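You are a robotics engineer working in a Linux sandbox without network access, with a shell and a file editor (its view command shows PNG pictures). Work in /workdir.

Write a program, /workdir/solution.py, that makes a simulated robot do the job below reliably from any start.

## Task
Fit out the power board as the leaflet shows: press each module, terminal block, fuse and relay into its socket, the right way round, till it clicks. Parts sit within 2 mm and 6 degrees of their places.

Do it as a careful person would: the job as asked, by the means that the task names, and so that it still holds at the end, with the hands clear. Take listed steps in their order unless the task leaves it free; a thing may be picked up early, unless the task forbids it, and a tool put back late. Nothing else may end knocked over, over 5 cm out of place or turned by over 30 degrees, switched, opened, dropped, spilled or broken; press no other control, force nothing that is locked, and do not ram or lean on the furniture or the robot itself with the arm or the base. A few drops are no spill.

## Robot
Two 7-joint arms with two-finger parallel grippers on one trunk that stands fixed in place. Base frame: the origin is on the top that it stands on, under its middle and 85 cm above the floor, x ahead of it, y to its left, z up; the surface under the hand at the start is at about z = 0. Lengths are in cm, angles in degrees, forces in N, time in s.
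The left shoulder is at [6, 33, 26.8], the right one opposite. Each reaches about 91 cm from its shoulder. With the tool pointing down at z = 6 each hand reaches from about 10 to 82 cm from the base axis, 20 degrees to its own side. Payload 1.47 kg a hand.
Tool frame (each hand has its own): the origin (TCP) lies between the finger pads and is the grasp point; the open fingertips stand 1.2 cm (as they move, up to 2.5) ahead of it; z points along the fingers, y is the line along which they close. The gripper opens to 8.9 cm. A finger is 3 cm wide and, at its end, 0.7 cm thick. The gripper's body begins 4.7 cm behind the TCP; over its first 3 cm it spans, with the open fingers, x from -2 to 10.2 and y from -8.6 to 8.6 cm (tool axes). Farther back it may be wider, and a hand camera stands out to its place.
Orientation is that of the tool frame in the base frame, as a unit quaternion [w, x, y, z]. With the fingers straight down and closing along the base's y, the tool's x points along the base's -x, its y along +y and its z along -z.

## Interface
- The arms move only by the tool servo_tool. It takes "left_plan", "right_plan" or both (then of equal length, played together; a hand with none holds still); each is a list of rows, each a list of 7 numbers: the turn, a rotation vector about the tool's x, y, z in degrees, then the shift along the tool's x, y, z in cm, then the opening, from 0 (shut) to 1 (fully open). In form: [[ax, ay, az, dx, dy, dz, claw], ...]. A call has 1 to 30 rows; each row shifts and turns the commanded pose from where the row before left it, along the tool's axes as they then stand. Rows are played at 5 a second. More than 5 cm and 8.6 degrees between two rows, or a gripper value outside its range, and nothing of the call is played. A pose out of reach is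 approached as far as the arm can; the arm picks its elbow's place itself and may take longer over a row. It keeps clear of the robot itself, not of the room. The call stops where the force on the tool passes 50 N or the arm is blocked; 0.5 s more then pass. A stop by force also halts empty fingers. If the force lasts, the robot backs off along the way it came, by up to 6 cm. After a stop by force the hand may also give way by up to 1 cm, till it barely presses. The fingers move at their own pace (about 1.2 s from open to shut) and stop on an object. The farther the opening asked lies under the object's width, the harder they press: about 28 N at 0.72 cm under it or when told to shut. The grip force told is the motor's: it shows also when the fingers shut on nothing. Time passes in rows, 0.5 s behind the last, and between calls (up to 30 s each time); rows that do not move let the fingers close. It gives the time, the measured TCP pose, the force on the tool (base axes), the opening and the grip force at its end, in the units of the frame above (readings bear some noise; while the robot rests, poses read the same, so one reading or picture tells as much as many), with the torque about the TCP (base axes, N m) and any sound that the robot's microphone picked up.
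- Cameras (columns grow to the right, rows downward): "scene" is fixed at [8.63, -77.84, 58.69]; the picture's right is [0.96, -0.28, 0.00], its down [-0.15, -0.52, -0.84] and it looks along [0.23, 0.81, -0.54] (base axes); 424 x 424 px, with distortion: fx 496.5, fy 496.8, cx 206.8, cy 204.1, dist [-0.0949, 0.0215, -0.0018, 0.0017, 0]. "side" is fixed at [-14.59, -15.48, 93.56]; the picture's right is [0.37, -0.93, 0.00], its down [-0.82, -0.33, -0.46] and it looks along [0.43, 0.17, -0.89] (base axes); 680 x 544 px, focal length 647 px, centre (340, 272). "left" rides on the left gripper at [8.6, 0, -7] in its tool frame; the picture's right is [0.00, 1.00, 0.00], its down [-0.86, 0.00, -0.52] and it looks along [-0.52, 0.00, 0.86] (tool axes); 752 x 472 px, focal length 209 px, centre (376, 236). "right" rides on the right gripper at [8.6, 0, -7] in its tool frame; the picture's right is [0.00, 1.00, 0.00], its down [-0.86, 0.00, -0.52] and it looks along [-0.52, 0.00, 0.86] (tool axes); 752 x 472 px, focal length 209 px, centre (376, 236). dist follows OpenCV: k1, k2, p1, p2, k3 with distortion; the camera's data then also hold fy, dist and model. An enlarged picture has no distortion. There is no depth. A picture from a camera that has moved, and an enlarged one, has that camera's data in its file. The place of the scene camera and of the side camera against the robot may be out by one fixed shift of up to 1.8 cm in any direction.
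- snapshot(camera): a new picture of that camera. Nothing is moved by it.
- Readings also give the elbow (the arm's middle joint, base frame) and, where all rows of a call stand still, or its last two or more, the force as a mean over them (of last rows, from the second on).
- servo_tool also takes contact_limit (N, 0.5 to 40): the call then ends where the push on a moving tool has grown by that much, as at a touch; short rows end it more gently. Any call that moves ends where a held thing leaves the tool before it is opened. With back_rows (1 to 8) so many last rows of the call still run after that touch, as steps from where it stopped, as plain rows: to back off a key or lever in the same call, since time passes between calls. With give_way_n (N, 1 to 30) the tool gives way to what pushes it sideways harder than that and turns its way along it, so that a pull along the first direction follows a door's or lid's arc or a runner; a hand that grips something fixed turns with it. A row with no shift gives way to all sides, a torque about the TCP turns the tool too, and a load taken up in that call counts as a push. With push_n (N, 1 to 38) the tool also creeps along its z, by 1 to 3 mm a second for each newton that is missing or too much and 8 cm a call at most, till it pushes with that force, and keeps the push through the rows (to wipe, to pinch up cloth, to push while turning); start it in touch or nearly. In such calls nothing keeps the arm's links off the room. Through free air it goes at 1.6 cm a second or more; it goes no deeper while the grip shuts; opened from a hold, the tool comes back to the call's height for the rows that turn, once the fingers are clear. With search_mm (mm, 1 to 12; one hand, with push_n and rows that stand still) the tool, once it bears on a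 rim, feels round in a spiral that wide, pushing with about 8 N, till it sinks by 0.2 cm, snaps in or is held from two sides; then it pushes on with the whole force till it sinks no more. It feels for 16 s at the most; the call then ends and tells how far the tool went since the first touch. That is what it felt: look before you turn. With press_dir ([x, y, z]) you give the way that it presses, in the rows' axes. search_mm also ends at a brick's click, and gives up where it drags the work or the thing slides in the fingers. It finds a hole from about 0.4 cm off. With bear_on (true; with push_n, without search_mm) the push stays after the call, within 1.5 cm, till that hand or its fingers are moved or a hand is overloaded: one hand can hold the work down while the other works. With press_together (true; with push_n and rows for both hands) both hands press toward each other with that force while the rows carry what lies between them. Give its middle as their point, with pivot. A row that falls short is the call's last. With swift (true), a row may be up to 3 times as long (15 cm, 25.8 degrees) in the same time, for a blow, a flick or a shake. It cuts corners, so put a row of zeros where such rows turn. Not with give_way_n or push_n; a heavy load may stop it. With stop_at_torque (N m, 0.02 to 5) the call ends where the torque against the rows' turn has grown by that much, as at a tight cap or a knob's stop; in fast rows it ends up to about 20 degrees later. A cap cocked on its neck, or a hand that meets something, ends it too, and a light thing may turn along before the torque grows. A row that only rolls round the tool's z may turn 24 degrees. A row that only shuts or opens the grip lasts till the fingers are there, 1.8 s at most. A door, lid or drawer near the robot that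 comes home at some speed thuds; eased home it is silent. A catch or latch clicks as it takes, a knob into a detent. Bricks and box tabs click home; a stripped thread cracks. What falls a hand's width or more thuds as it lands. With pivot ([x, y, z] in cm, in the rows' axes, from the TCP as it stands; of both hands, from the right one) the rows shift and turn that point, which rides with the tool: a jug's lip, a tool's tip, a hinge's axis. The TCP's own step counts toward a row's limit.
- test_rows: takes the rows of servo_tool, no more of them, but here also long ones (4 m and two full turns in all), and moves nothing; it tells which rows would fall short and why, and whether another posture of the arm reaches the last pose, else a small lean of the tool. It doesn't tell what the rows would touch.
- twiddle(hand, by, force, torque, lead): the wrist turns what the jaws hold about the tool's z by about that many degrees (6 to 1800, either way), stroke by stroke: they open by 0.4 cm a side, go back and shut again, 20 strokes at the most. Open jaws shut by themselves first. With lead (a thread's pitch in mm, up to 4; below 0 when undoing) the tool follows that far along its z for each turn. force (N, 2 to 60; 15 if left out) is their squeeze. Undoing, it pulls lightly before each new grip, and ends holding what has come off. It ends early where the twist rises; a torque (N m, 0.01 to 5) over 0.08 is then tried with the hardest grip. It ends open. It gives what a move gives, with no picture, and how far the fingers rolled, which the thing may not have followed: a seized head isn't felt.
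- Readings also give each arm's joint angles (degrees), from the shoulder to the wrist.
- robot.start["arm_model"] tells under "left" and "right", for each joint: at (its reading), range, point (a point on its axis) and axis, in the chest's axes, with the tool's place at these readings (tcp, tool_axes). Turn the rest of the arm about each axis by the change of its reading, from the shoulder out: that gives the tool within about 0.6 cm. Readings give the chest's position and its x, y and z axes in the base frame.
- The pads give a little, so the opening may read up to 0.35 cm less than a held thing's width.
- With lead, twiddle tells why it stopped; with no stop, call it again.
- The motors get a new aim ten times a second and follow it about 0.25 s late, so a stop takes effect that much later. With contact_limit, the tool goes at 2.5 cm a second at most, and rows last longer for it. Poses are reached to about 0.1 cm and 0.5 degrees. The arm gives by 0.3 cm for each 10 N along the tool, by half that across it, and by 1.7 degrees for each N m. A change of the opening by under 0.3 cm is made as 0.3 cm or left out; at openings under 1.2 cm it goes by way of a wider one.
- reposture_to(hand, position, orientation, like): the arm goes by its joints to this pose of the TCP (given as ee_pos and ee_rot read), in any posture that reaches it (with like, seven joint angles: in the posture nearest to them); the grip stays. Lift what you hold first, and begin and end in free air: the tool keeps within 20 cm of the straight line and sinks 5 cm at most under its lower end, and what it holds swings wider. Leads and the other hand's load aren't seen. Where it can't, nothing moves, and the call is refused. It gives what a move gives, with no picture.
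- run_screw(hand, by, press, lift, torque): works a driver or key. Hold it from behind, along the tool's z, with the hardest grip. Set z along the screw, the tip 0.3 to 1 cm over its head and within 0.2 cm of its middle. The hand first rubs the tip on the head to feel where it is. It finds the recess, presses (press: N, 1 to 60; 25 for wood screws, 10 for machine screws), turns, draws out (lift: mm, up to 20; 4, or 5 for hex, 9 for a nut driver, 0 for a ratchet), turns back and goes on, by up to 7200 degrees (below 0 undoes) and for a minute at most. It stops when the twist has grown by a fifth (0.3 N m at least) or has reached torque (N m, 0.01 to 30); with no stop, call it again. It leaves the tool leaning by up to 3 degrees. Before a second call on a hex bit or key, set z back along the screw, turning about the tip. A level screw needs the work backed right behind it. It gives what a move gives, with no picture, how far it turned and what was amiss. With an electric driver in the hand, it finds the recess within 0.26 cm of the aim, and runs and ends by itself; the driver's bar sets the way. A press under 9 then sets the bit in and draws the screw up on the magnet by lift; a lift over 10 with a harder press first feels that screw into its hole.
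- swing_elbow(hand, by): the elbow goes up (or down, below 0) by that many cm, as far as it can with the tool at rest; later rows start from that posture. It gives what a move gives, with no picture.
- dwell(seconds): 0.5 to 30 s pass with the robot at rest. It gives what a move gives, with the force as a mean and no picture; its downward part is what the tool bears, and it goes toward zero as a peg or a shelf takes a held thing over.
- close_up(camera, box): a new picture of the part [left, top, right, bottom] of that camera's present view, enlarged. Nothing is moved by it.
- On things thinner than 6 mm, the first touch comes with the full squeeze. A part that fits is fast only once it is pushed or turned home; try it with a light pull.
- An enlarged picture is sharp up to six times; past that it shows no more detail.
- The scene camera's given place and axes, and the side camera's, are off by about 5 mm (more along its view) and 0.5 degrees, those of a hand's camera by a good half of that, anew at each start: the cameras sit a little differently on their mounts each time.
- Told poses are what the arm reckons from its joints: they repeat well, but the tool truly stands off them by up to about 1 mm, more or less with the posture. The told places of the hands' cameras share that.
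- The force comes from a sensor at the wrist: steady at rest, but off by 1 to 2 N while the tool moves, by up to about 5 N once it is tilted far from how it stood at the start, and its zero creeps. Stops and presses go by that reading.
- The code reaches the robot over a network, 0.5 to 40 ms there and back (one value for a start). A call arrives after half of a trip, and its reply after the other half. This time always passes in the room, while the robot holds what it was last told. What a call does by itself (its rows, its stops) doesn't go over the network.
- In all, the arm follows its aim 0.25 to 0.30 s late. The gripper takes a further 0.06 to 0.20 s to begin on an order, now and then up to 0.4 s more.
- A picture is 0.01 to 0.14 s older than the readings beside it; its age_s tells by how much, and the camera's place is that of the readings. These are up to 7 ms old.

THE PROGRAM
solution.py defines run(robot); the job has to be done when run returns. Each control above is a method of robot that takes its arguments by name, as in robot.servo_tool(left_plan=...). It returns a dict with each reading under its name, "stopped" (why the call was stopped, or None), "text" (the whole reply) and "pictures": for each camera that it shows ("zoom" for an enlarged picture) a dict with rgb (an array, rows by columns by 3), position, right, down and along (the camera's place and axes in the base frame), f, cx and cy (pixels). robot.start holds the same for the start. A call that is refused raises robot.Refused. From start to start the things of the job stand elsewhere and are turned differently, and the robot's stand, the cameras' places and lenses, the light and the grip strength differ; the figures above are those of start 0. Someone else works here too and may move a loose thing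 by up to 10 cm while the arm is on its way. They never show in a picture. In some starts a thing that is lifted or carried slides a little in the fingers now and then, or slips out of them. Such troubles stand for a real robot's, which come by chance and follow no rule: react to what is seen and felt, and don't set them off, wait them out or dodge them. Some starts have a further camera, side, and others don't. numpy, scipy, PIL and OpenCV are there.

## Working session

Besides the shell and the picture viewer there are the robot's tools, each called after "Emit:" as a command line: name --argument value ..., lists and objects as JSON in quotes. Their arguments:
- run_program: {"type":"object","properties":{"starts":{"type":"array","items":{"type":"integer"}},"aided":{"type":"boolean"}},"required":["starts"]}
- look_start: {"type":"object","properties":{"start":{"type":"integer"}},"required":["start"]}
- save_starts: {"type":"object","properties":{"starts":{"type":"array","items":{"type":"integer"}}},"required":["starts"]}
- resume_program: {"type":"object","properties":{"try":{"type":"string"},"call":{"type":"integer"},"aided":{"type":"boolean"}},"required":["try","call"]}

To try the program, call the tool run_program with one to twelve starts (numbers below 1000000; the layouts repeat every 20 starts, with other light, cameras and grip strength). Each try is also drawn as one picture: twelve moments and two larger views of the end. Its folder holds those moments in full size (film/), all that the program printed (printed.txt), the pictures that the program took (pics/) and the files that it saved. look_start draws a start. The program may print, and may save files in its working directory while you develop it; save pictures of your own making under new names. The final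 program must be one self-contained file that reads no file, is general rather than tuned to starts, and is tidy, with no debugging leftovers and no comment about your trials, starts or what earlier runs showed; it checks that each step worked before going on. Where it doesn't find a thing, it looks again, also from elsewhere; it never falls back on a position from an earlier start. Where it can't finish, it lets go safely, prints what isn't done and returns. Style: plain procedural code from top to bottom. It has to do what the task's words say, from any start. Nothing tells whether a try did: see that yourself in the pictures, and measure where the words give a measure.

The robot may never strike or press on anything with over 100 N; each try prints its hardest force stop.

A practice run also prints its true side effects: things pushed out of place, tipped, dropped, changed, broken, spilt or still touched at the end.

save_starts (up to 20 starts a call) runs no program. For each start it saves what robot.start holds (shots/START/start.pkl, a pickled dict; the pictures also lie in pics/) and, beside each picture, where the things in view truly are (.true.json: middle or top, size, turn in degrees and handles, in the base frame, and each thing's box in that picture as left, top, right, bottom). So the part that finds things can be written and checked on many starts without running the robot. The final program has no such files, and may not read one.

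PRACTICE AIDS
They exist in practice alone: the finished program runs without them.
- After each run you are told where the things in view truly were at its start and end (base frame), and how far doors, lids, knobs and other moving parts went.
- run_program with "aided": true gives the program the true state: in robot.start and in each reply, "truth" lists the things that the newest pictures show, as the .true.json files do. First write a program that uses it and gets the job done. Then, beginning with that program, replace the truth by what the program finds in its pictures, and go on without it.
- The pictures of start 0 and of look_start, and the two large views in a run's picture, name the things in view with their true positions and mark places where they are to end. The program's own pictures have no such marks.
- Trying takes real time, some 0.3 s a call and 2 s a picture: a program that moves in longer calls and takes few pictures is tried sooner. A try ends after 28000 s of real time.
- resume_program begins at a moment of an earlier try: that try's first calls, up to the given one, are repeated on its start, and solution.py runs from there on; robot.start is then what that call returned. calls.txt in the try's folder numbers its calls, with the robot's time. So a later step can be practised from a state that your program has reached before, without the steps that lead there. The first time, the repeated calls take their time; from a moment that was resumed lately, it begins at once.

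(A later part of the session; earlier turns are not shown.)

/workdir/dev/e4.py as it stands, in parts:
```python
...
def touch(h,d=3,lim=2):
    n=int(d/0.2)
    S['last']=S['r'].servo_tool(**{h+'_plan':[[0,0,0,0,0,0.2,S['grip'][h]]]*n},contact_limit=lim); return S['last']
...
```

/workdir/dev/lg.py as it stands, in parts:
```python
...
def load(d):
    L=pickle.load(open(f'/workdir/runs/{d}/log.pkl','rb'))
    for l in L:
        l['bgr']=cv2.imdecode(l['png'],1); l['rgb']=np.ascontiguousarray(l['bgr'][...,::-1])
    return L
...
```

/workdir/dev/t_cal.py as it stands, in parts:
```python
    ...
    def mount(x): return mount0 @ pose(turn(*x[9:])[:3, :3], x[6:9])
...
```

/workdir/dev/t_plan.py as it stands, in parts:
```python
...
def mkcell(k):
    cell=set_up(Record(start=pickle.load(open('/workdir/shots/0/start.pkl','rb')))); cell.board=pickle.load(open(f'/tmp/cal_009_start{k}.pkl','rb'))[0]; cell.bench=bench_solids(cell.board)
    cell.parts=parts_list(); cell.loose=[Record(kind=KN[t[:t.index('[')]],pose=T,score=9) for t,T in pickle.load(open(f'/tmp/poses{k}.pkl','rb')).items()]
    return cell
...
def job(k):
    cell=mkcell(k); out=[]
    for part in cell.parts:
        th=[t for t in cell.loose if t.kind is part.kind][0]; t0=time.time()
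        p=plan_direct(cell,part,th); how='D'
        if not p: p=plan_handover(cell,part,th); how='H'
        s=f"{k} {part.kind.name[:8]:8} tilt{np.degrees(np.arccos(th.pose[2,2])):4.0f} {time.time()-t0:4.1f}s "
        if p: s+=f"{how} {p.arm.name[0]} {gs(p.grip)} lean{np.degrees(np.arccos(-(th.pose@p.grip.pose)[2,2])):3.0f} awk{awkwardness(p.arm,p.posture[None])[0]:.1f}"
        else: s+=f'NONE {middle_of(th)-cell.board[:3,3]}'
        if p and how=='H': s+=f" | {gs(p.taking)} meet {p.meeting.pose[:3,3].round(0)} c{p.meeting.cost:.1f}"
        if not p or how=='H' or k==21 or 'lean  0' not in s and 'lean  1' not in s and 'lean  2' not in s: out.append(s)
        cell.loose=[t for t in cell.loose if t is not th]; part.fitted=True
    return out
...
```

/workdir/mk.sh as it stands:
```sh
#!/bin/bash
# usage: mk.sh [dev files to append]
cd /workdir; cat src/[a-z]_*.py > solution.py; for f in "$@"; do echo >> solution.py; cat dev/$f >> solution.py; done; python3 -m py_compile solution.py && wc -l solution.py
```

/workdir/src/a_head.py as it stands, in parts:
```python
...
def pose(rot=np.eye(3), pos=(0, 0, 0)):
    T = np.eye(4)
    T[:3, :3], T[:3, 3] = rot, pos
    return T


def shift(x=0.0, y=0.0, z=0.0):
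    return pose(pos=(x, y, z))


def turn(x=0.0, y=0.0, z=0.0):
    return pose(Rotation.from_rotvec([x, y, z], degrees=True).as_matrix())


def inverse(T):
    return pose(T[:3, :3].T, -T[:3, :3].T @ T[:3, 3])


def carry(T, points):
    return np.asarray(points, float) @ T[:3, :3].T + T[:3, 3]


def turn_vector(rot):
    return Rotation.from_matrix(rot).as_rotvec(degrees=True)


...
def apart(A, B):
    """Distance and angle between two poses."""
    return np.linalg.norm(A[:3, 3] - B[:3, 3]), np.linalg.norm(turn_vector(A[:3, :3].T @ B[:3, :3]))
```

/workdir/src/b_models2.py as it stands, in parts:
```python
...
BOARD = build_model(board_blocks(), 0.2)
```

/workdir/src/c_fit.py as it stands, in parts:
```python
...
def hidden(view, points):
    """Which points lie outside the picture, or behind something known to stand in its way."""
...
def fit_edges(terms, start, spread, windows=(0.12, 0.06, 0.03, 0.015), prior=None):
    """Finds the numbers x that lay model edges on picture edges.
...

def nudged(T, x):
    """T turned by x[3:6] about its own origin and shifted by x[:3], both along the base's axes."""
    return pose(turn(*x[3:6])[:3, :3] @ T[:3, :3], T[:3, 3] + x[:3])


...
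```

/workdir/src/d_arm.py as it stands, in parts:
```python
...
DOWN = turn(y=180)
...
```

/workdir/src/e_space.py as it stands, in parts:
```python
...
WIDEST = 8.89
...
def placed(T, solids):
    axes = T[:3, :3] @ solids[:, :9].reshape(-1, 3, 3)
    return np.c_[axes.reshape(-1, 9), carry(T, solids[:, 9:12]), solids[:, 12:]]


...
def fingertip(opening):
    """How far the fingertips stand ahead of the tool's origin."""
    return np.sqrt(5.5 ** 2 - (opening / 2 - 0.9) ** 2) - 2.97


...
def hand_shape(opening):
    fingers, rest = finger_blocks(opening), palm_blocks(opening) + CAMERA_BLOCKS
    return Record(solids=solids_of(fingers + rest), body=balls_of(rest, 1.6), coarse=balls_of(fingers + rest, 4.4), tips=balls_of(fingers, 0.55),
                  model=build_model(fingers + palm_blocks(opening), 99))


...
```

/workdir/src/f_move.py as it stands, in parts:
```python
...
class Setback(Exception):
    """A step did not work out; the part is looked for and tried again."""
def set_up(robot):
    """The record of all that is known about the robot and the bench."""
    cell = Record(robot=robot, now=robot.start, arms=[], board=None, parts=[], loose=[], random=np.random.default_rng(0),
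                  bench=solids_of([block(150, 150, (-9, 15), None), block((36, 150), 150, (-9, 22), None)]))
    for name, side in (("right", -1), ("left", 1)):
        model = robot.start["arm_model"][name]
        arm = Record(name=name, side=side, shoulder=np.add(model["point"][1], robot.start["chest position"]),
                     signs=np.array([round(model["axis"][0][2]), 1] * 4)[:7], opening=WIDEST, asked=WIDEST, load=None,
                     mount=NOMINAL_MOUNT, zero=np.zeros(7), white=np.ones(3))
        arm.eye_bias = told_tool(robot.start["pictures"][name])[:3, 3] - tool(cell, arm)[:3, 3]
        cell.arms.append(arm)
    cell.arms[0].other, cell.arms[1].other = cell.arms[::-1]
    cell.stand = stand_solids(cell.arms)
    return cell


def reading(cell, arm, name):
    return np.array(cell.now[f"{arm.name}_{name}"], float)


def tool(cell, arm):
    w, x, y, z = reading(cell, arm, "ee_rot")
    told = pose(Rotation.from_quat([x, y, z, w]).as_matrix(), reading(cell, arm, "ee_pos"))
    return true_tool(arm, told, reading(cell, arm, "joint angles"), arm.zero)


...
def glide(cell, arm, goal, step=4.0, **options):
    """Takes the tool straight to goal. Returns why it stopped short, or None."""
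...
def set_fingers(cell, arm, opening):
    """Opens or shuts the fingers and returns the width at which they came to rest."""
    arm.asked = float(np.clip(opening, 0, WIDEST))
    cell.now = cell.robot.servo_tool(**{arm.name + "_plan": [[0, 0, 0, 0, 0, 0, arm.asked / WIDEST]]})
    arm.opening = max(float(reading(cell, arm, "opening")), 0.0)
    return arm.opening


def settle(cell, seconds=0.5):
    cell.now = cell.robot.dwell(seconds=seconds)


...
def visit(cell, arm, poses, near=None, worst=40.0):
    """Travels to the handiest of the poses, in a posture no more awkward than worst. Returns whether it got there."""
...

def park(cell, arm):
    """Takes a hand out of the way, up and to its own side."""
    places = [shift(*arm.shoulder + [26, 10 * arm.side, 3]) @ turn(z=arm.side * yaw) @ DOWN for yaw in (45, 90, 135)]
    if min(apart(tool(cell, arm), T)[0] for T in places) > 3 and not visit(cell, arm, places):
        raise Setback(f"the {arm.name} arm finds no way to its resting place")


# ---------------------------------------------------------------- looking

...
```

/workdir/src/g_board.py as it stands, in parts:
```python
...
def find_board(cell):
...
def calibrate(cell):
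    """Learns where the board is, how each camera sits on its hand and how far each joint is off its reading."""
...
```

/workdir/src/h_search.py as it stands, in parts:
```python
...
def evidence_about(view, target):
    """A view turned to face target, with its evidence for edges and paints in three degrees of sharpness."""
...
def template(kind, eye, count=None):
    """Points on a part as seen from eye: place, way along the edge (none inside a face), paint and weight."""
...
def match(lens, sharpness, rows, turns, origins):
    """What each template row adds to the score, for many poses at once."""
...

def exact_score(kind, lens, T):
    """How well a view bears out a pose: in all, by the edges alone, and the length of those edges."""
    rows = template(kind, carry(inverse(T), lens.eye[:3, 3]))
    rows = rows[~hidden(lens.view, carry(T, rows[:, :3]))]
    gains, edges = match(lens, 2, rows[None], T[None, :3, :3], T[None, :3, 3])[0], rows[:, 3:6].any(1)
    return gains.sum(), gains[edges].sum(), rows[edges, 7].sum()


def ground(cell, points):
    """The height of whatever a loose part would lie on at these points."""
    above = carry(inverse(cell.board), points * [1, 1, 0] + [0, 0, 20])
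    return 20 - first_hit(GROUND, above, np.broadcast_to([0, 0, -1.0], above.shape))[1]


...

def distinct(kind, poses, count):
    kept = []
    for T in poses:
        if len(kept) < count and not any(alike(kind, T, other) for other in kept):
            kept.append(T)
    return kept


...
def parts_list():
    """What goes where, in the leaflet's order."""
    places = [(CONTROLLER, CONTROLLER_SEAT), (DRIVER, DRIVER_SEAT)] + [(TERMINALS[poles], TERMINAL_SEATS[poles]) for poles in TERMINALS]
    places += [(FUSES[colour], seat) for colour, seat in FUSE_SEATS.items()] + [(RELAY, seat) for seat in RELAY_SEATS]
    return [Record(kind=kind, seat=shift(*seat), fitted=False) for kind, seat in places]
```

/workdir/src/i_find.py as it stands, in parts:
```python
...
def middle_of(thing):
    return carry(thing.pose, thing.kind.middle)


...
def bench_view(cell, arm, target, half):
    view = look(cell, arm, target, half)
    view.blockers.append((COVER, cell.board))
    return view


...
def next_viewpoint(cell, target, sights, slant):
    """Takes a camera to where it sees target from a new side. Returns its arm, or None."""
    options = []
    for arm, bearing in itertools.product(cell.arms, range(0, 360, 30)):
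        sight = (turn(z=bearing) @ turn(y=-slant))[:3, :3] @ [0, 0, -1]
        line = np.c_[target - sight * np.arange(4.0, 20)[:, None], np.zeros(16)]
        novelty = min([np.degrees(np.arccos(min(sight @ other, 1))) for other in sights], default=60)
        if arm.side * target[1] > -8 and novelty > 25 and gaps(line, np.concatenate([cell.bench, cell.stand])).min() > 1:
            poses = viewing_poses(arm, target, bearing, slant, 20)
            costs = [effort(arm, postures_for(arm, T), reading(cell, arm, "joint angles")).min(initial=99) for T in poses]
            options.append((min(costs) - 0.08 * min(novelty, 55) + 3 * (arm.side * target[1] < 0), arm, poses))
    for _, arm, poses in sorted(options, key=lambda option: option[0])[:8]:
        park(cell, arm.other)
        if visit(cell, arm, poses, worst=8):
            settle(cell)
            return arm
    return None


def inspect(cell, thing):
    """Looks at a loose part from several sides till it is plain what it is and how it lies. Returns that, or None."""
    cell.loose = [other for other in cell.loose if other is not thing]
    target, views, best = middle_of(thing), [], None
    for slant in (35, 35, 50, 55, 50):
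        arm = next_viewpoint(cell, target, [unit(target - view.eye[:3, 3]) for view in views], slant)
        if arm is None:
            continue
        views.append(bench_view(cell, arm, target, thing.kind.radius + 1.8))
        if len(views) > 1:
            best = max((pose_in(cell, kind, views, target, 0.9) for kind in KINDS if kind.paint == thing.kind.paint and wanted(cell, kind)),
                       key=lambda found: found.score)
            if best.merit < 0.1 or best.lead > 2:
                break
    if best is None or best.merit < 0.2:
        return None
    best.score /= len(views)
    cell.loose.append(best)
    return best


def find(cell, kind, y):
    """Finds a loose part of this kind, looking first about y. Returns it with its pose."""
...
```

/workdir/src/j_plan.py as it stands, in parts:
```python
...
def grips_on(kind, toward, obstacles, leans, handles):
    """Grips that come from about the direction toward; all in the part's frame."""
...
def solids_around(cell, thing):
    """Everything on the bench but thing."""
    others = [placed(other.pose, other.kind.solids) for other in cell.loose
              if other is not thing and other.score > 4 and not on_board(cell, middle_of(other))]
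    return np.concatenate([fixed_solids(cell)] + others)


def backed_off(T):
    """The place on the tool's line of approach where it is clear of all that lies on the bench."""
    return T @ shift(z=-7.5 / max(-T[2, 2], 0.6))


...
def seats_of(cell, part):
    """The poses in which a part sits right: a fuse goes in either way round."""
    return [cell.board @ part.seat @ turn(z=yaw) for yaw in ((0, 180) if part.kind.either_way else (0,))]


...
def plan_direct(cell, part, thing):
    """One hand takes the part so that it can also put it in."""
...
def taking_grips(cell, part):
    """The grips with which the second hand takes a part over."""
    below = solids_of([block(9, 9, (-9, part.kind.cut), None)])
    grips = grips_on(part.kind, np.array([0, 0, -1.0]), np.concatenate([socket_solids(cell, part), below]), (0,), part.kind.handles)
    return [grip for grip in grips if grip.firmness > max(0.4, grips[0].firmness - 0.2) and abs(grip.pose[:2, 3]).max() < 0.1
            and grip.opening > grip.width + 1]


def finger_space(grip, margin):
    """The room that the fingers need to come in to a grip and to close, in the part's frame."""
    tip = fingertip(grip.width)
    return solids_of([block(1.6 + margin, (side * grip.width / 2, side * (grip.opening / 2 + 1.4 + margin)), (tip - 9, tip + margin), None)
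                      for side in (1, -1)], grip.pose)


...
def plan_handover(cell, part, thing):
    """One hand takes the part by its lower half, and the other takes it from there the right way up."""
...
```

```bash
cd /workdir
head -c 1500 runs/006_start2/calls.txt; echo; python3 - <<'E'
import pickle
s=pickle.load(open('/workdir/shots/0/start.pkl','rb')); print([k for k in s]); print(s['text'][:1500] if 'text' in s else '')
E
```

```text
1 1.4 s servo_tool
2 4.4 s servo_tool
3 5.6 s dwell
4 5.6 s close_up
5 7.2 s servo_tool
6 8.3 s dwell
7 8.3 s close_up
8 10.7 s servo_tool
9 11.9 s dwell
10 11.9 s close_up
11 14.1 s servo_tool
12 15.2 s dwell
13 15.3 s close_up
14 18.3 s servo_tool
15 19.4 s dwell
16 19.4 s close_up
17 22.4 s servo_tool
18 23.6 s dwell
19 23.6 s close_up
20 26.7 s servo_tool
21 27.8 s dwell
22 27.8 s close_up
23 30.9 s servo_tool
24 32.0 s dwell
25 32.0 s close_up
26 34.2 s servo_tool
27 36.6 s servo_tool
28 37.7 s dwell
29 37.8 s close_up
30 39.2 s servo_tool
31 40.3 s dwell
32 40.3 s close_up
33 42.0 s servo_tool
34 43.1 s dwell
35 43.1 s close_up
36 45.3 s servo_tool
37 46.4 s dwell
38 46.5 s close_up
39 49.5 s servo_tool
40 50.6 s dwell
41 50.6 s close_up
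42 54.9 s servo_tool
43 56.0 s dwell
44 56.0 s close_up
45 57.8 s servo_tool
46 58.9 s dwell
47 58.9 s close_up
48 63.4 s servo_tool
49 64.5 s dwell
50 64.5 s close_up
51 66.9 s servo_tool
52 68.8 s servo_tool
53 69.6 s servo_tool
54 70.5 s servo_tool
55 73.1 s servo_tool
56 73.9 s servo_tool
57 74.7 s servo_tool
58 76.3 s servo_tool
59 78.9 s servo_tool
60 79.7 s servo_tool
61 80.5 s servo_tool
62 81.8 s servo_tool
63 84.4 s servo_tool
64 85.2 s servo_tool
65 86.0 s servo_tool
66 87.4 s servo_tool
67 90.0 s servo_tool
68 90.8 s servo_tool
69 91.5 s servo_tool
70 92.7 s servo_tool
71 95.3 s servo_tool
72 96.1 s servo_tool
73 96.9 s servo_tool
74 98.1 s servo_tool
75 100.7 s servo_tool
76 101.4 s servo_tool
77 102.2 s servo_tool
78 103.6
['stopped', 'text', 't', 'left_ee_pos', 'left_ee_rot', 'left_wrist_force', 'left_ft_torque', 'left_opening', 'left_gripper_force', 'left_joint angles', 'left_elbow', 'right_ee_pos', 'right_ee_rot', 'right_wrist_force', 'right_ft_torque', 'right_opening', 'right_gripper_force', 'right_joint angles', 'right_elbow', 'chest position', 'chest axes', 'pictures', 'arm_model']
t: 0.0
left_ee_pos: [41.52, 20.42, 31.6]
left_ee_rot: [0.0, 0.0, 1.0, 0.0]
left_wrist_force: [0.0, 0.0, 0.0]
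left_ft_torque: [0.0, 0.0, 0.0]
left_opening: 8.89
left_gripper_force: 0.1
left_joint angles: [71.4, -28.3, -41.2, 121.7, -18.4, 80.8, -143.2]
left_elbow: [5.99, 44.01, 54.51]
right_ee_pos: [37.15, -12.53, 33.3]
right_ee_rot: [0.0, 0.001, 1.0, 0.0]
right_wrist_force: [0.0, 0.0, 0.0]
right_ft_torque: [0.0, 0.0, 0.0]
right_opening: 8.89
right_gripper_force: 0.1
right_joint angles: [56.4, -22.0, -18.8, 120.1, -7.0, 80.8, -139.9]
right_elbow: [3.89, -39.19, 55.78]
chest position: [0.02, 0.01, 26.8]
chest axes: [[1.0, -0.0002, 0.0], [0.0002, 1.0, 0.0], [0.0, 0.0, 1.0]]
```

View /workdir/start0/pics/000_scene.png

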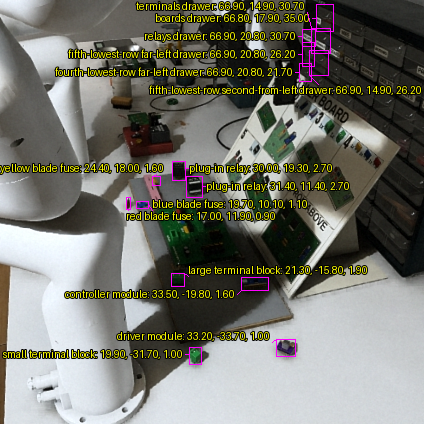

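```bash
cd /workdir && python3 - <<'E'
s=open('src/c_fit.py').read()
a=s.index('def nudged(')
s=s[:a]+'''def nudged(T, x, frame):
    """T shifted by x[:3] along the axes of frame and turned by x[3:] about them."""
    return frame @ shift(*x[:3]) @ turn(*x[3:]) @ inverse(frame) @ T


def fit_pose(model, T, views, spread, windows=(0.12, 0.08, 0.05, 0.03, 0.015), frame=None, prior=None):
    frame = shift(*T[:3, 3]) if frame is None else frame
    x, support = fit_edges([(model, view, lambda x: nudged(T, x, frame)) for view in views], np.zeros(6), spread, windows, prior)
    return nudged(T, x, frame), support
'''
open('src/c_fit.py','w').write(s)

s=open('src/h_search.py').read()
s=s.replace('''def exact_score(kind, lens, T):
    """How well a view bears out a pose: in all, by the edges alone, and the length of those edges."""
    rows = template(kind, carry(inverse(T), lens.eye[:3, 3]))
    rows = rows[~hidden(lens.view, carry(T, rows[:, :3]))]
''','''def shown_rows(kind, lens, T):
    rows = template(kind, carry(inverse(T), lens.eye[:3, 3]))
    return rows[~hidden(lens.view, carry(T, rows[:, :3]))]


def exact_score(kind, lens, T):
    """How well a view bears out a pose: in all, by the edges alone, and the length of those edges."""
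    rows = shown_rows(kind, lens, T)
''')
s=s.replace('''def distinct(''','''def track(cell, kind, views, T, spread, axes=np.eye(3)):
    """Finds a part again close to T. spread tells how far it may have shifted along the axes and turned about them."""
    frame, spread, x = pose(axes, carry(T, kind.middle)), np.array(spread, float), np.zeros(6)
    lenses = [evidence_about(view, frame[:3, 3]) for view in views]
    for sharpness, narrowing in ((0, 1.3), (1, 0.6), (1, 0.3), (2, 0.15)):
        tries = x + cell.random.normal(size=(400, 6)) * spread * narrowing * (np.arange(400) > 0)[:, None]
        turns = Rotation.from_rotvec(tries[:, 3:] @ axes.T, degrees=True).as_matrix() @ T[:3, :3]
        origins = frame[:3, 3] + tries[:, :3] @ axes.T - turns @ kind.middle
        scores = sum(match(lens, sharpness, shown_rows(kind, lens, nudged(T, x, frame))[None], turns, origins).sum(1) for lens in lenses)
        x = tries[(scores - 0.06 * ((tries / (spread + 1e-9)) ** 2).sum(1)).argmax()]
    x, support = fit_edges([(kind.model, view, lambda x: nudged(T, x, frame)) for view in views], x, spread / 4,
                           (0.06, 0.04, 0.03, 0.015), np.zeros(6))
    return nudged(T, x, frame), support


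def distinct(''')
open('src/h_search.py','w').write(s)

s=open('src/i_find.py').read()
s=s.replace('''    best.score /= len(views)
''','''    corners = carry(best.pose, best.kind.corners)
    afloat = (corners[:, 2] - ground(cell, corners)).min()
    best.pose, best.score = shift(z=-afloat * (abs(afloat) < 0.2)) @ best.pose, best.score / len(views)
''')
s=s.replace("if arm.side * target[1] > -8 and novelty","if novelty").replace("+ 3 * (arm.side * target[1] < 0), arm","+ 2 * (not parked(cell, arm.other)), arm")
open('src/i_find.py','w').write(s)

s=open('src/f_move.py').read()
a=s.index('def park('); b=s.index('# ---------------------------------------------------------------- looking')
s=s[:a]+'''def resting_place(arm):
    return shift(*arm.shoulder + [25, 22 * arm.side, 6])


def parked(cell, arm):
    return apart(tool(cell, arm), resting_place(arm))[0] < 3


def park(cell, arm):
    """Takes a hand out of the way, up and to its own side."""
    if not parked(cell, arm) and not visit(cell, arm, [resting_place(arm) @ turn(z=yaw) @ DOWN for yaw in range(0, 360, 45)]):
        raise Setback(f"the {arm.name} arm finds no way to its resting place")


'''+s[b:]
open('src/f_move.py','w').write(s)
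E
cat > src/k_handle.py <<'E'


# ---------------------------------------------------------------- picking up and passing from hand to hand

def move(cell, arm, goal, step=4.0, **options):
    stopped = glide(cell, arm, goal, step, **options)
    if stopped:
        raise Setback(f"the {arm.name} hand was stopped: {stopped}")


def held(cell, arm):
    return tool(cell, arm) @ arm.load.in_hand


def view_of(cell, arm, kind, T, covers=()):
    """A close picture of the part at T, taken at rest."""
    settle(cell)
    view = bench_view(cell, arm, carry(T, kind.middle), kind.radius + 0.8)
    view.blockers += covers
    return view


def hand_cover(cell, arm):
    return hand_shape(round(arm.opening, 1)).model, tool(cell, arm)


def close_in(cell, arm, kind, T, grip, covers=()):
    """Looks at the part, comes closer, looks again, and lines the open fingers up just short of it. Returns its pose."""
    views = []
    short = fingertip(grip.width) - carry(inverse(grip.pose), kind.corners)[:, 2].min() + 0.5
    for back in (short + 0.5, short):
        views.append(view_of(cell, arm, kind, T, covers))
        T, support = track(cell, kind, views, T, (0.2, 0.2, 0.2, 0, 0, 0))
        if support < 0.3:
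            raise Setback(f"the {kind.name} is no longer where it was")
        move(cell, arm, T @ grip.pose @ shift(z=-back), 1.5, contact_limit=8)
    return T


def grasp(cell, arm, kind, T, grip):
    """Slides the fingers over the part and shuts them. A grip that reaches down to the bench goes by touch."""
    goal = T @ grip.pose
    tips = carry(goal, [(x, y * grip.opening / 2, fingertip(grip.width)) for x in (-1.6, 1.6) for y in (-1, 1)])
    by_touch = (tips[:, 2] - ground(cell, tips)).min() < 0.08
    stopped = glide(cell, arm, goal @ shift(z=-0.25 * by_touch), 0.3, contact_limit=3)
    if by_touch and not stopped:
        glide(cell, arm, goal @ shift(z=0.2), 0.05, contact_limit=2)
    if carry(inverse(goal), tool(cell, arm)[:3, 3])[2] < -0.3:
        raise Setback(f"the fingers met something on their way to the {kind.name}")
    set_fingers(cell, arm, 0 if grip.width < 1.2 else grip.width - 0.75)
    in_hand = inverse(tool(cell, arm)) @ T
    arm.load = Record(kind=kind, grip=grip, in_hand=between_pads(in_hand, grip))
    check_width(cell, arm)


def between_pads(in_hand, grip):
    """The part's pose in the hand once the pads have squared and centred it."""
    planned = inverse(grip.pose)
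    off = in_hand @ grip.pose
    return shift(off[0, 3], 0, off[2, 3]) @ turn(y=turn_vector(off[:3, :3])[1]) @ planned


def check_width(cell, arm):
    width = float(reading(cell, arm, "opening"))
    if not max(arm.load.grip.width - 0.42, 0.05) < width < arm.load.grip.width + 0.15:
        raise Setback(f"the {arm.load.kind.name} is not squarely between the fingers")


def check_hold(cell, arm):
    """Looks how the part sits in the hand."""
    check_width(cell, arm)
    load, T = arm.load, tool(cell, arm)
    view = view_of(cell, arm, load.kind, T @ load.in_hand)
    seen, support = track(cell, load.kind, [view], view.tool @ load.in_hand, (0.08, 0.04, 0.15, 0.5, 3, 0.5), T[:3, :3])
    if support < 0.3:
        raise Setback(f"the {load.kind.name} has shifted in the fingers")
    load.in_hand = inverse(view.tool) @ seen
    return view


def pick_up(cell, thing, pickup):
    arm, grip = pickup.arm, pickup.grip
    park(cell, arm.other)
    set_fingers(cell, arm, grip.opening)
    if not visit(cell, arm, [backed_off(thing.pose @ grip.pose)], pickup.posture):
        raise Setback(f"the {arm.name} arm finds no way to the {thing.kind.name}")
    cell.loose = [other for other in cell.loose if other is not thing]
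    grasp(cell, arm, thing.kind, close_in(cell, arm, thing.kind, thing.pose, grip), grip)
    lifted = shift(z=1.2) @ tool(cell, arm)
    move(cell, arm, lifted, 0.6)
    move(cell, arm, backed_off(lifted), 2.5)
    check_hold(cell, arm)


def hand_over(cell, giver, plan):
    """The other hand takes the part with the grip that it is put in with."""
    taker, kind, taking, meeting = giver.other, giver.load.kind, plan.taking, plan.meeting
    set_fingers(cell, taker, taking.opening)
    if not visit(cell, giver, [meeting.pose @ inverse(giver.load.in_hand)], meeting.postures[0]):
        raise Setback(f"the {giver.name} arm finds no way to meet the other")
    first = check_hold(cell, giver)
    if not visit(cell, taker, [held(cell, giver) @ taking.pose @ shift(z=-7)], meeting.postures[1]):
        raise Setback(f"the {taker.name} arm finds no way to meet the other")
    covers = [hand_cover(cell, giver)]
    second = view_of(cell, taker, kind, held(cell, giver), covers)
    seen, _ = track(cell, kind, [second], held(cell, giver), (0.15, 0.15, 0.15, 0, 0, 0))
    second.eye = shift(*held(cell, giver)[:3, 3] - seen[:3, 3]) @ second.eye
    turned, _ = fit_pose(kind.model, held(cell, giver), [first, second], (0.03, 0.03, 0.03, 2, 2, 2), (0.08, 0.05, 0.03, 0.015))
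    T = close_in(cell, taker, kind, shift(*seen[:3, 3] - held(cell, giver)[:3, 3]) @ turned, taking, covers)
    grasp(cell, taker, kind, T, taking)
    set_fingers(cell, giver, giver.load.grip.opening)
    giver.load = None
    move(cell, giver, tool(cell, giver) @ shift(z=-2.5), 1.0, contact_limit=8)
    move(cell, giver, tool(cell, giver) @ shift(z=-4.5))
    check_hold(cell, taker)
    park(cell, giver)
E
cat > src/l_fit.py <<'E'


# ---------------------------------------------------------------- putting a part in

def board_nearby(cell, arm, part):
    """The board's pose as this arm has it in its present posture."""
    view = look(cell, arm, carry(cell.board, part.seat[:3, 3]), 6.5)
    view.blockers += [(other.kind.model, cell.board @ other.seat) for other in cell.parts if other.fitted]
    view.blockers += [(part.kind.model, held(cell, arm) if arm.load else cell.board @ part.seat)]
    board, support = fit_pose(BOARD, cell.board, [view], (0.1, 0.1, 0.1, 0.05, 0.05, 0.1), (0.25, 0.15, 0.1, 0.06, 0.03), cell.board @ part.seat)
    return board if support > 0.3 else cell.board


def line_up(cell, arm, part):
    """Brings the held part to just above its socket. Returns the seat's pose."""
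    seats, pins = seats_of(cell, part), -part.kind.low[2]
    if not visit(cell, arm, [shift(z=6.5) @ seat @ inverse(arm.load.in_hand) for seat in seats]):
        raise Setback(f"the {arm.name} arm finds no way to the {part.kind.name}'s socket")
    on_its_board = inverse(cell.board) @ min(seats, key=lambda seat: apart(seat, held(cell, arm))[1])
    check_hold(cell, arm)
    move(cell, arm, shift(z=pins + 1.5) @ cell.board @ on_its_board @ inverse(arm.load.in_hand), 2.0, contact_limit=8)
    check_hold(cell, arm)
    seat = board_nearby(cell, arm, part) @ on_its_board
    move(cell, arm, shift(z=pins + 0.25) @ seat @ inverse(arm.load.in_hand), 0.5, contact_limit=4)
    return seat
E
cat > dev/devlog.py <<'E'
import pickle,time,sys
np.set_printoptions(precision=2,suppress=True,linewidth=200)
LOG=[]; TAG=['']; DEV=open('dev.txt','w'); CELL=[None]
def note(*a): print(*a,file=DEV,flush=True)
def who(n=2,depth=3):
    out=[];f=sys._getframe(n)
    while f and len(out)<depth:
        if f.f_code.co_name not in('call','glide','move','look','_look','bench_view','view_of','wrapped','<genexpr>','<lambda>'): out.append(f.f_code.co_name)
        f=f.f_back
    return '<'.join(out)
class Spy:
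    def __init__(s,real): s.real=real; s.start=real.start; s.Refused=real.Refused; s.n=0; s.last=None
    def __getattr__(s,name):
        def call(**k):
            s.n+=1
            try: r=getattr(s.real,name)(**k)
            except s.real.Refused as e: note('#',s.n,who(),name,'REFUSED',str(e)[:200],k.get('like')); raise
            s.last=r
            if name in('servo_tool','reposture_to'):
                h=k.get('hand') or ('left' if 'left_plan' in k else 'right'); opts={a:b for a,b in k.items() if 'plan' not in a and a not in('hand','position','orientation','like')}
                extra=' | '.join(l for l in r['text'].split('\n') if not l.startswith(('t:','left_','right_','chest')) and l.strip())
                note(f"#{s.n} t{r['t']:.1f} {who()} {h[0]}",opts or '',np.array(r[h+'_ee_pos']),*(('q',np.round(r[h+'_joint angles']).astype(int)) if name[0]=='r' else ('F',np.array(r[h+'_wrist_force']),'w',r[h+'_opening'],'g',r[h+'_gripper_force'])),extra[:400],'STOP '+r['stopped'] if r['stopped'] and r['stopped'] not in extra else '')
            return r
        return call
_set_up=set_up
def set_up(robot):
    CELL[0]=_set_up(Spy(robot)); return CELL[0]
_look=look
def look(cell,arm,target,half):
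    v=_look(cell,arm,target,half); r=cell.robot.last; p=r['pictures']['zoom']
    v.number=len(LOG)
    LOG.append(dict(tag=TAG[0],caller=who(1),call=cell.robot.n,hand=arm.name,t=cell.now['t'],png=cv2.imencode('.png',p['rgb'][...,::-1])[1],tool=v.tool,eye=v.eye,f=v.f,centre=v.centre,white=arm.white.copy(),opening=arm.opening,target=np.array(target),
        truth=r.get('truth'),mount=arm.mount.copy(),zero=arm.zero.copy(),board=cell.board,other=(tool(cell,arm.other),arm.other.opening,reading(cell,arm.other,'joint angles')),joints=reading(cell,arm,'joint angles'),fits=[],load=arm.load and (arm.load.kind.name,arm.load.in_hand.copy())))
    return v
_track=track
def track(cell,kind,views,T,spread,axes=np.eye(3)):
    R,s=_track(cell,kind,views,T,spread,axes); A=views[-1].tool[:3,:3]
    note('   track',who(1,2),'v',[v.number for v in views],'sup %.2f'%s,'d(tool)',(carry(R,kind.middle)-carry(T,kind.middle))@A,turn_vector(R[:3,:3]@T[:3,:3].T)@A)
    for v in views: LOG[v.number]['fits'].append((kind.name,R,T))
    return R,s
_pose_in=pose_in
def pose_in(cell,kind,views,target,radius):
    r=_pose_in(cell,kind,views,target,radius)
    if len(views)>1 or r.score>3: note('   pose_in',kind.name,[v.number for v in views],middle_of(r),'tilt %.0f score %.1f merit %.2f lead %.1f'%(np.degrees(np.arccos(r.pose[2,2])),r.score,r.merit,r.lead))
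    for v in views: LOG[v.number]['fits'].append((kind.name,r.pose,None))
    return r
def save_log(): pickle.dump(LOG,open('log.pkl','wb'))
def gs(g): return f"ax{abs(g.pose[:3,1]).argmax()} w{g.width:.2f}/{g.opening:.1f} f{g.firmness:.2f} tip {carry(g.pose,(0,0,fingertip(g.width)))} z {g.pose[:3,2]}"
E
cat > dev/x3.py <<'E'
def rel(cell,arm,seat):
    D=inverse(seat)@held(cell,arm); return np.r_[D[:3,3],turn_vector(D[:3,:3])]
def x_insert(cell,arm,part):
    seat=line_up(cell,arm,part); kind=part.kind
    note('  lined',rel(cell,arm,seat),'board shift',(seat[:3,3]-(cell.board@part.seat)[:3,3]))
    G=lambda z: shift(z=z)@seat@inverse(arm.load.in_hand)
    glide(cell,arm,G(kind.proud),0.1,contact_limit=3); note('  touch',rel(cell,arm,seat))
    z=rel(cell,arm,seat)[2]
    if z>-kind.low[2]-0.2:
        cell.now=cell.robot.servo_tool(**{arm.name+'_plan':[[0,0,0,0,0,0,arm.asked/WIDEST]]*3},push_n=8,search_mm=3); note('  searched',rel(cell,arm,seat))
    if not kind.proud:
      for k in range(12):
        cell.now=cell.robot.servo_tool(**{arm.name+'_plan':[[0,0,0,0,0,0.1,arm.asked/WIDEST],[0,0,0,0,0,0,arm.asked/WIDEST],[0,0,0,0,0,0,arm.asked/WIDEST]]}); note('  step',rel(cell,arm,seat))
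        if abs(reading(cell,arm,'wrist_force')[2])>28: break
    view_of(cell,arm,kind,seat)
    set_fingers(cell,arm,arm.load.grip.opening); arm.load=None
    glide(cell,arm,shift(z=3)@tool(cell,arm),1)
    T,s=track(cell,kind,[view_of(cell,arm,kind,seat)],seat,(.03,.03,.3,2,2,1)); D=inverse(seat)@T; note('  after',D[:3,3],turn_vector(D[:3,:3]))
    if kind.proud:
        set_fingers(cell,arm,0); R=tool(cell,arm); top=pose(R[:3,:3],carry(seat,(0,0,0.53)))@shift(z=-fingertip(0))
        glide(cell,arm,top@shift(z=-1),1); glide(cell,arm,top,0.1,contact_limit=3); note('  ptouch',(inverse(top)@tool(cell,arm))[:3,3])
        for k in range(14):
            cell.now=cell.robot.servo_tool(**{arm.name+'_plan':[[0,0,0,0,0,0.1,0],[0]*7,[0]*7]}); note('  pstep',(inverse(top)@tool(cell,arm))[:3,3])
            if abs(reading(cell,arm,'wrist_force')[2])>28: break
        glide(cell,arm,shift(z=3)@tool(cell,arm),1); set_fingers(cell,arm,3)
        T,s=track(cell,kind,[view_of(cell,arm,kind,seat)],seat,(.03,.03,.3,2,2,1)); D=inverse(seat)@T; note('  after',D[:3,3],turn_vector(D[:3,:3]))
    glide(cell,arm,shift(z=4)@tool(cell,arm))
def run(robot):
    try:
        cell=set_up(robot); cell.parts=parts_list(); find_board(cell); calibrate(cell); note('board',cell.board[:3,3],[a.zero for a in cell.arms])
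        for n,part in enumerate(cell.parts):
          for attempt in range(2):
            try:
                note('=====',part.kind.name); TAG[0]=part.kind.name
                thing=find(cell,part.kind,cell.board[1,3]+(-20 if n<4 else 20))
                if not thing: print('not found',part.kind.name); break
                plan=plan_direct(cell,part,thing) or plan_handover(cell,part,thing)
                if not plan: print('no plan',part.kind.name); break
                note('  plan',plan.arm.name,gs(plan.grip),'|',gs(plan.taking) if hasattr(plan,'taking') else '')
                arm=plan.arm; pick_up(cell,thing,plan)
                if hasattr(plan,'taking'): hand_over(cell,arm,plan); arm=arm.other
                x_insert(cell,arm,part); part.fitted=True; break
            except Setback as e:
                note('SETBACK',e); print(part.kind.name,str(e)[:90])
                for arm in cell.arms:
                    if arm.load: set_fingers(cell,arm,arm.load.grip.opening); arm.load=None
                for arm in cell.arms: glide(cell,arm,tool(cell,arm)@shift(z=-8))
    finally: save_log()
E
./mk.sh devlog.py x3.py; cd dev; export OMP_NUM_THREADS=1 OPENBLAS_NUM_THREADS=1; python3 - <<'E'
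s=open('t_plan.py').read()
s=s.replace("    return cell\n","""    for t in cell.loose:
        c=carry(t.pose,t.kind.corners); a=(c[:,2]-ground(cell,c)).min(); t.pose=shift(z=-a*(abs(a)<.2))@t.pose
    return cell
""").replace("if not p or how=='H' or k==21 or 'lean  0' not in s and 'lean  1' not in s and 'lean  2' not in s:","if not p or how=='H' and 'blad' in part.kind.name:")
open('t_plan.py','w').write(s)
E
python3 t_plan.py
```

```text
1696 solution.py
21 red blad tilt  88  0.7s NONE [-2.414 20.122 -0.949]
21 yellow b tilt  87  1.2s NONE [-2.855 31.308 -1.857]
22 blue bla tilt  87  0.8s NONE [-10.314  13.207  -1.847]
22 yellow b tilt  88  1.1s NONE [-8.916 26.17  -1.845]
23 red blad tilt  88  0.7s NONE [-2.666 15.853 -0.952]
23 blue bla tilt  87  0.8s NONE [-17.68   10.265  -1.856]
23 yellow b tilt  86  0.9s NONE [-5.226 27.15  -1.859]
24 red blad tilt  87  0.7s NONE [-2.224 18.164 -0.96 ]
24 blue bla tilt  88  2.4s H r ax1 w1.86/3.1 f0.09 lean  3 awk0.0 | ax0 w0.44/1.6 f0.78 meet [23. 17. 12.] c1.7
24 yellow b tilt  86  1.0s NONE [-8.56  26.876 -1.857]
25 yellow b tilt  89  1.1s NONE [-2.582 23.745 -0.936]
26 yellow b tilt  89  1.1s NONE [-9.675 25.968 -1.837]
27 red blad tilt  75  0.7s NONE [-10.176  17.79   -1.483]
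27 yellow b tilt  86  1.0s NONE [-2.914 20.58  -0.957]
28 red blad tilt  89  2.6s H r ax1 w1.86/3.1 f0.25 lean  1 awk0.1 | ax0 w0.44/1.6 f0.78 meet [23. 17. 12.] c1.7
28 blue bla tilt  88  0.7s NONE [-10.316  15.138  -1.851]
28 yellow b tilt  87  2.7s H r ax1 w1.86/3.1 f0.18 lean  0 awk2.2 | ax0 w0.44/1.6 f0.78 meet [29. 18. 13.] c1.9
29 red blad tilt  86  2.5s H r ax1 w1.86/3.1 f0.18 lean  0 awk0.0 | ax0 w0.44/1.6 f0.78 meet [28. 16. 12.] c1.8
29 blue bla tilt  85  0.7s NONE [-8.694 12.831 -0.953]
29 yellow b tilt  87  0.9s NONE [-5.904 32.106 -1.86 ]
30 red blad tilt  86  0.8s NONE [-1.673 14.327 -0.961]
30 blue bla tilt 179  2.9s H r ax0 w0.44/1.6 f0.52 lean  1 awk0.0 | ax0 w0.44/1.6 f0.78 meet [ 38. -17.  25.] c3.7
30 yellow b tilt  87  3.1s H r ax1 w1.86/3.1 f0.18 lean  0 awk0.1 | ax0 w0.44/1.6 f0.78 meet [29. 18. 13.] c1.9
```

```bash
cd /workdir/dev; export OMP_NUM_THREADS=1 OPENBLAS_NUM_THREADS=1; cat > t_p2.py <<'E'
from t_plan import *
cell=mkcell(21); part=cell.parts[6]; thing=[t for t in cell.loose if t.kind is part.kind][0]
print(thing.pose)
for tk in taking_grips(cell,part): print(gs(tk),carry(tk.pose,(0,0,fingertip(tk.width))))
around=placed(inverse(thing.pose), solids_around(cell, thing)); down=-thing.pose[2,:3]
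for obs in (around,np.concatenate([around, finger_space(tk, 0.1)])):
    G=grips_on(part.kind,down,obs,LEANS,part.kind.handles); print(len(G))
    for g in G[:6]: print(gs(g),carry(g.pose,(0,0,fingertip(g.width))),g.pose[:3,2])
E
python3 t_p2.py
```

```text
[[-0.027 -0.886  0.463 24.818]
 [ 0.039 -0.464 -0.885 28.567]
 [ 0.999 -0.006  0.047  0.22 ]
 [ 0.     0.     0.     1.   ]]
ax0 w0.44/1.6 f0.78 [0.  0.  0.7]
ax0 w0.44/1.6 f0.78 [0.  0.  0.7]
94
ax1 w1.86/3.1 f0.60 [-0.224  0.     0.607] [-0.999  0.    -0.047]
ax1 w1.86/3.1 f0.60 [-0.224  0.     0.607] [-0.999  0.    -0.047]
ax1 w1.86/3.1 f0.60 [-0.195  0.     0.008] [-0.999  0.    -0.047]
ax1 w1.86/3.1 f0.60 [-0.195  0.     0.008] [-0.999  0.    -0.047]
ax1 w1.86/2.4 f0.56 [-0.226  0.     0.607] [-0.999  0.    -0.047]
ax1 w1.86/2.4 f0.56 [-0.226  0.     0.607] [-0.999  0.    -0.047]
8
ax1 w1.86/3.1 f0.17 [-0.139  0.    -1.191] [-0.999  0.    -0.047]
ax1 w1.86/3.1 f0.17 [-0.139  0.    -1.191] [-0.999  0.    -0.047]
ax1 w1.86/2.4 f0.13 [-0.141  0.    -1.191] [-0.999  0.    -0.047]
ax1 w1.86/2.4 f0.13 [-0.141  0.    -1.191] [-0.999  0.    -0.047]
ax1 w1.86/3.1 f0.08 [-0.06   0.    -1.082] [-1.     0.     0.005]
ax1 w1.86/3.1 f0.08 [-0.06   0.    -1.082] [-1.     0.     0.005]
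```

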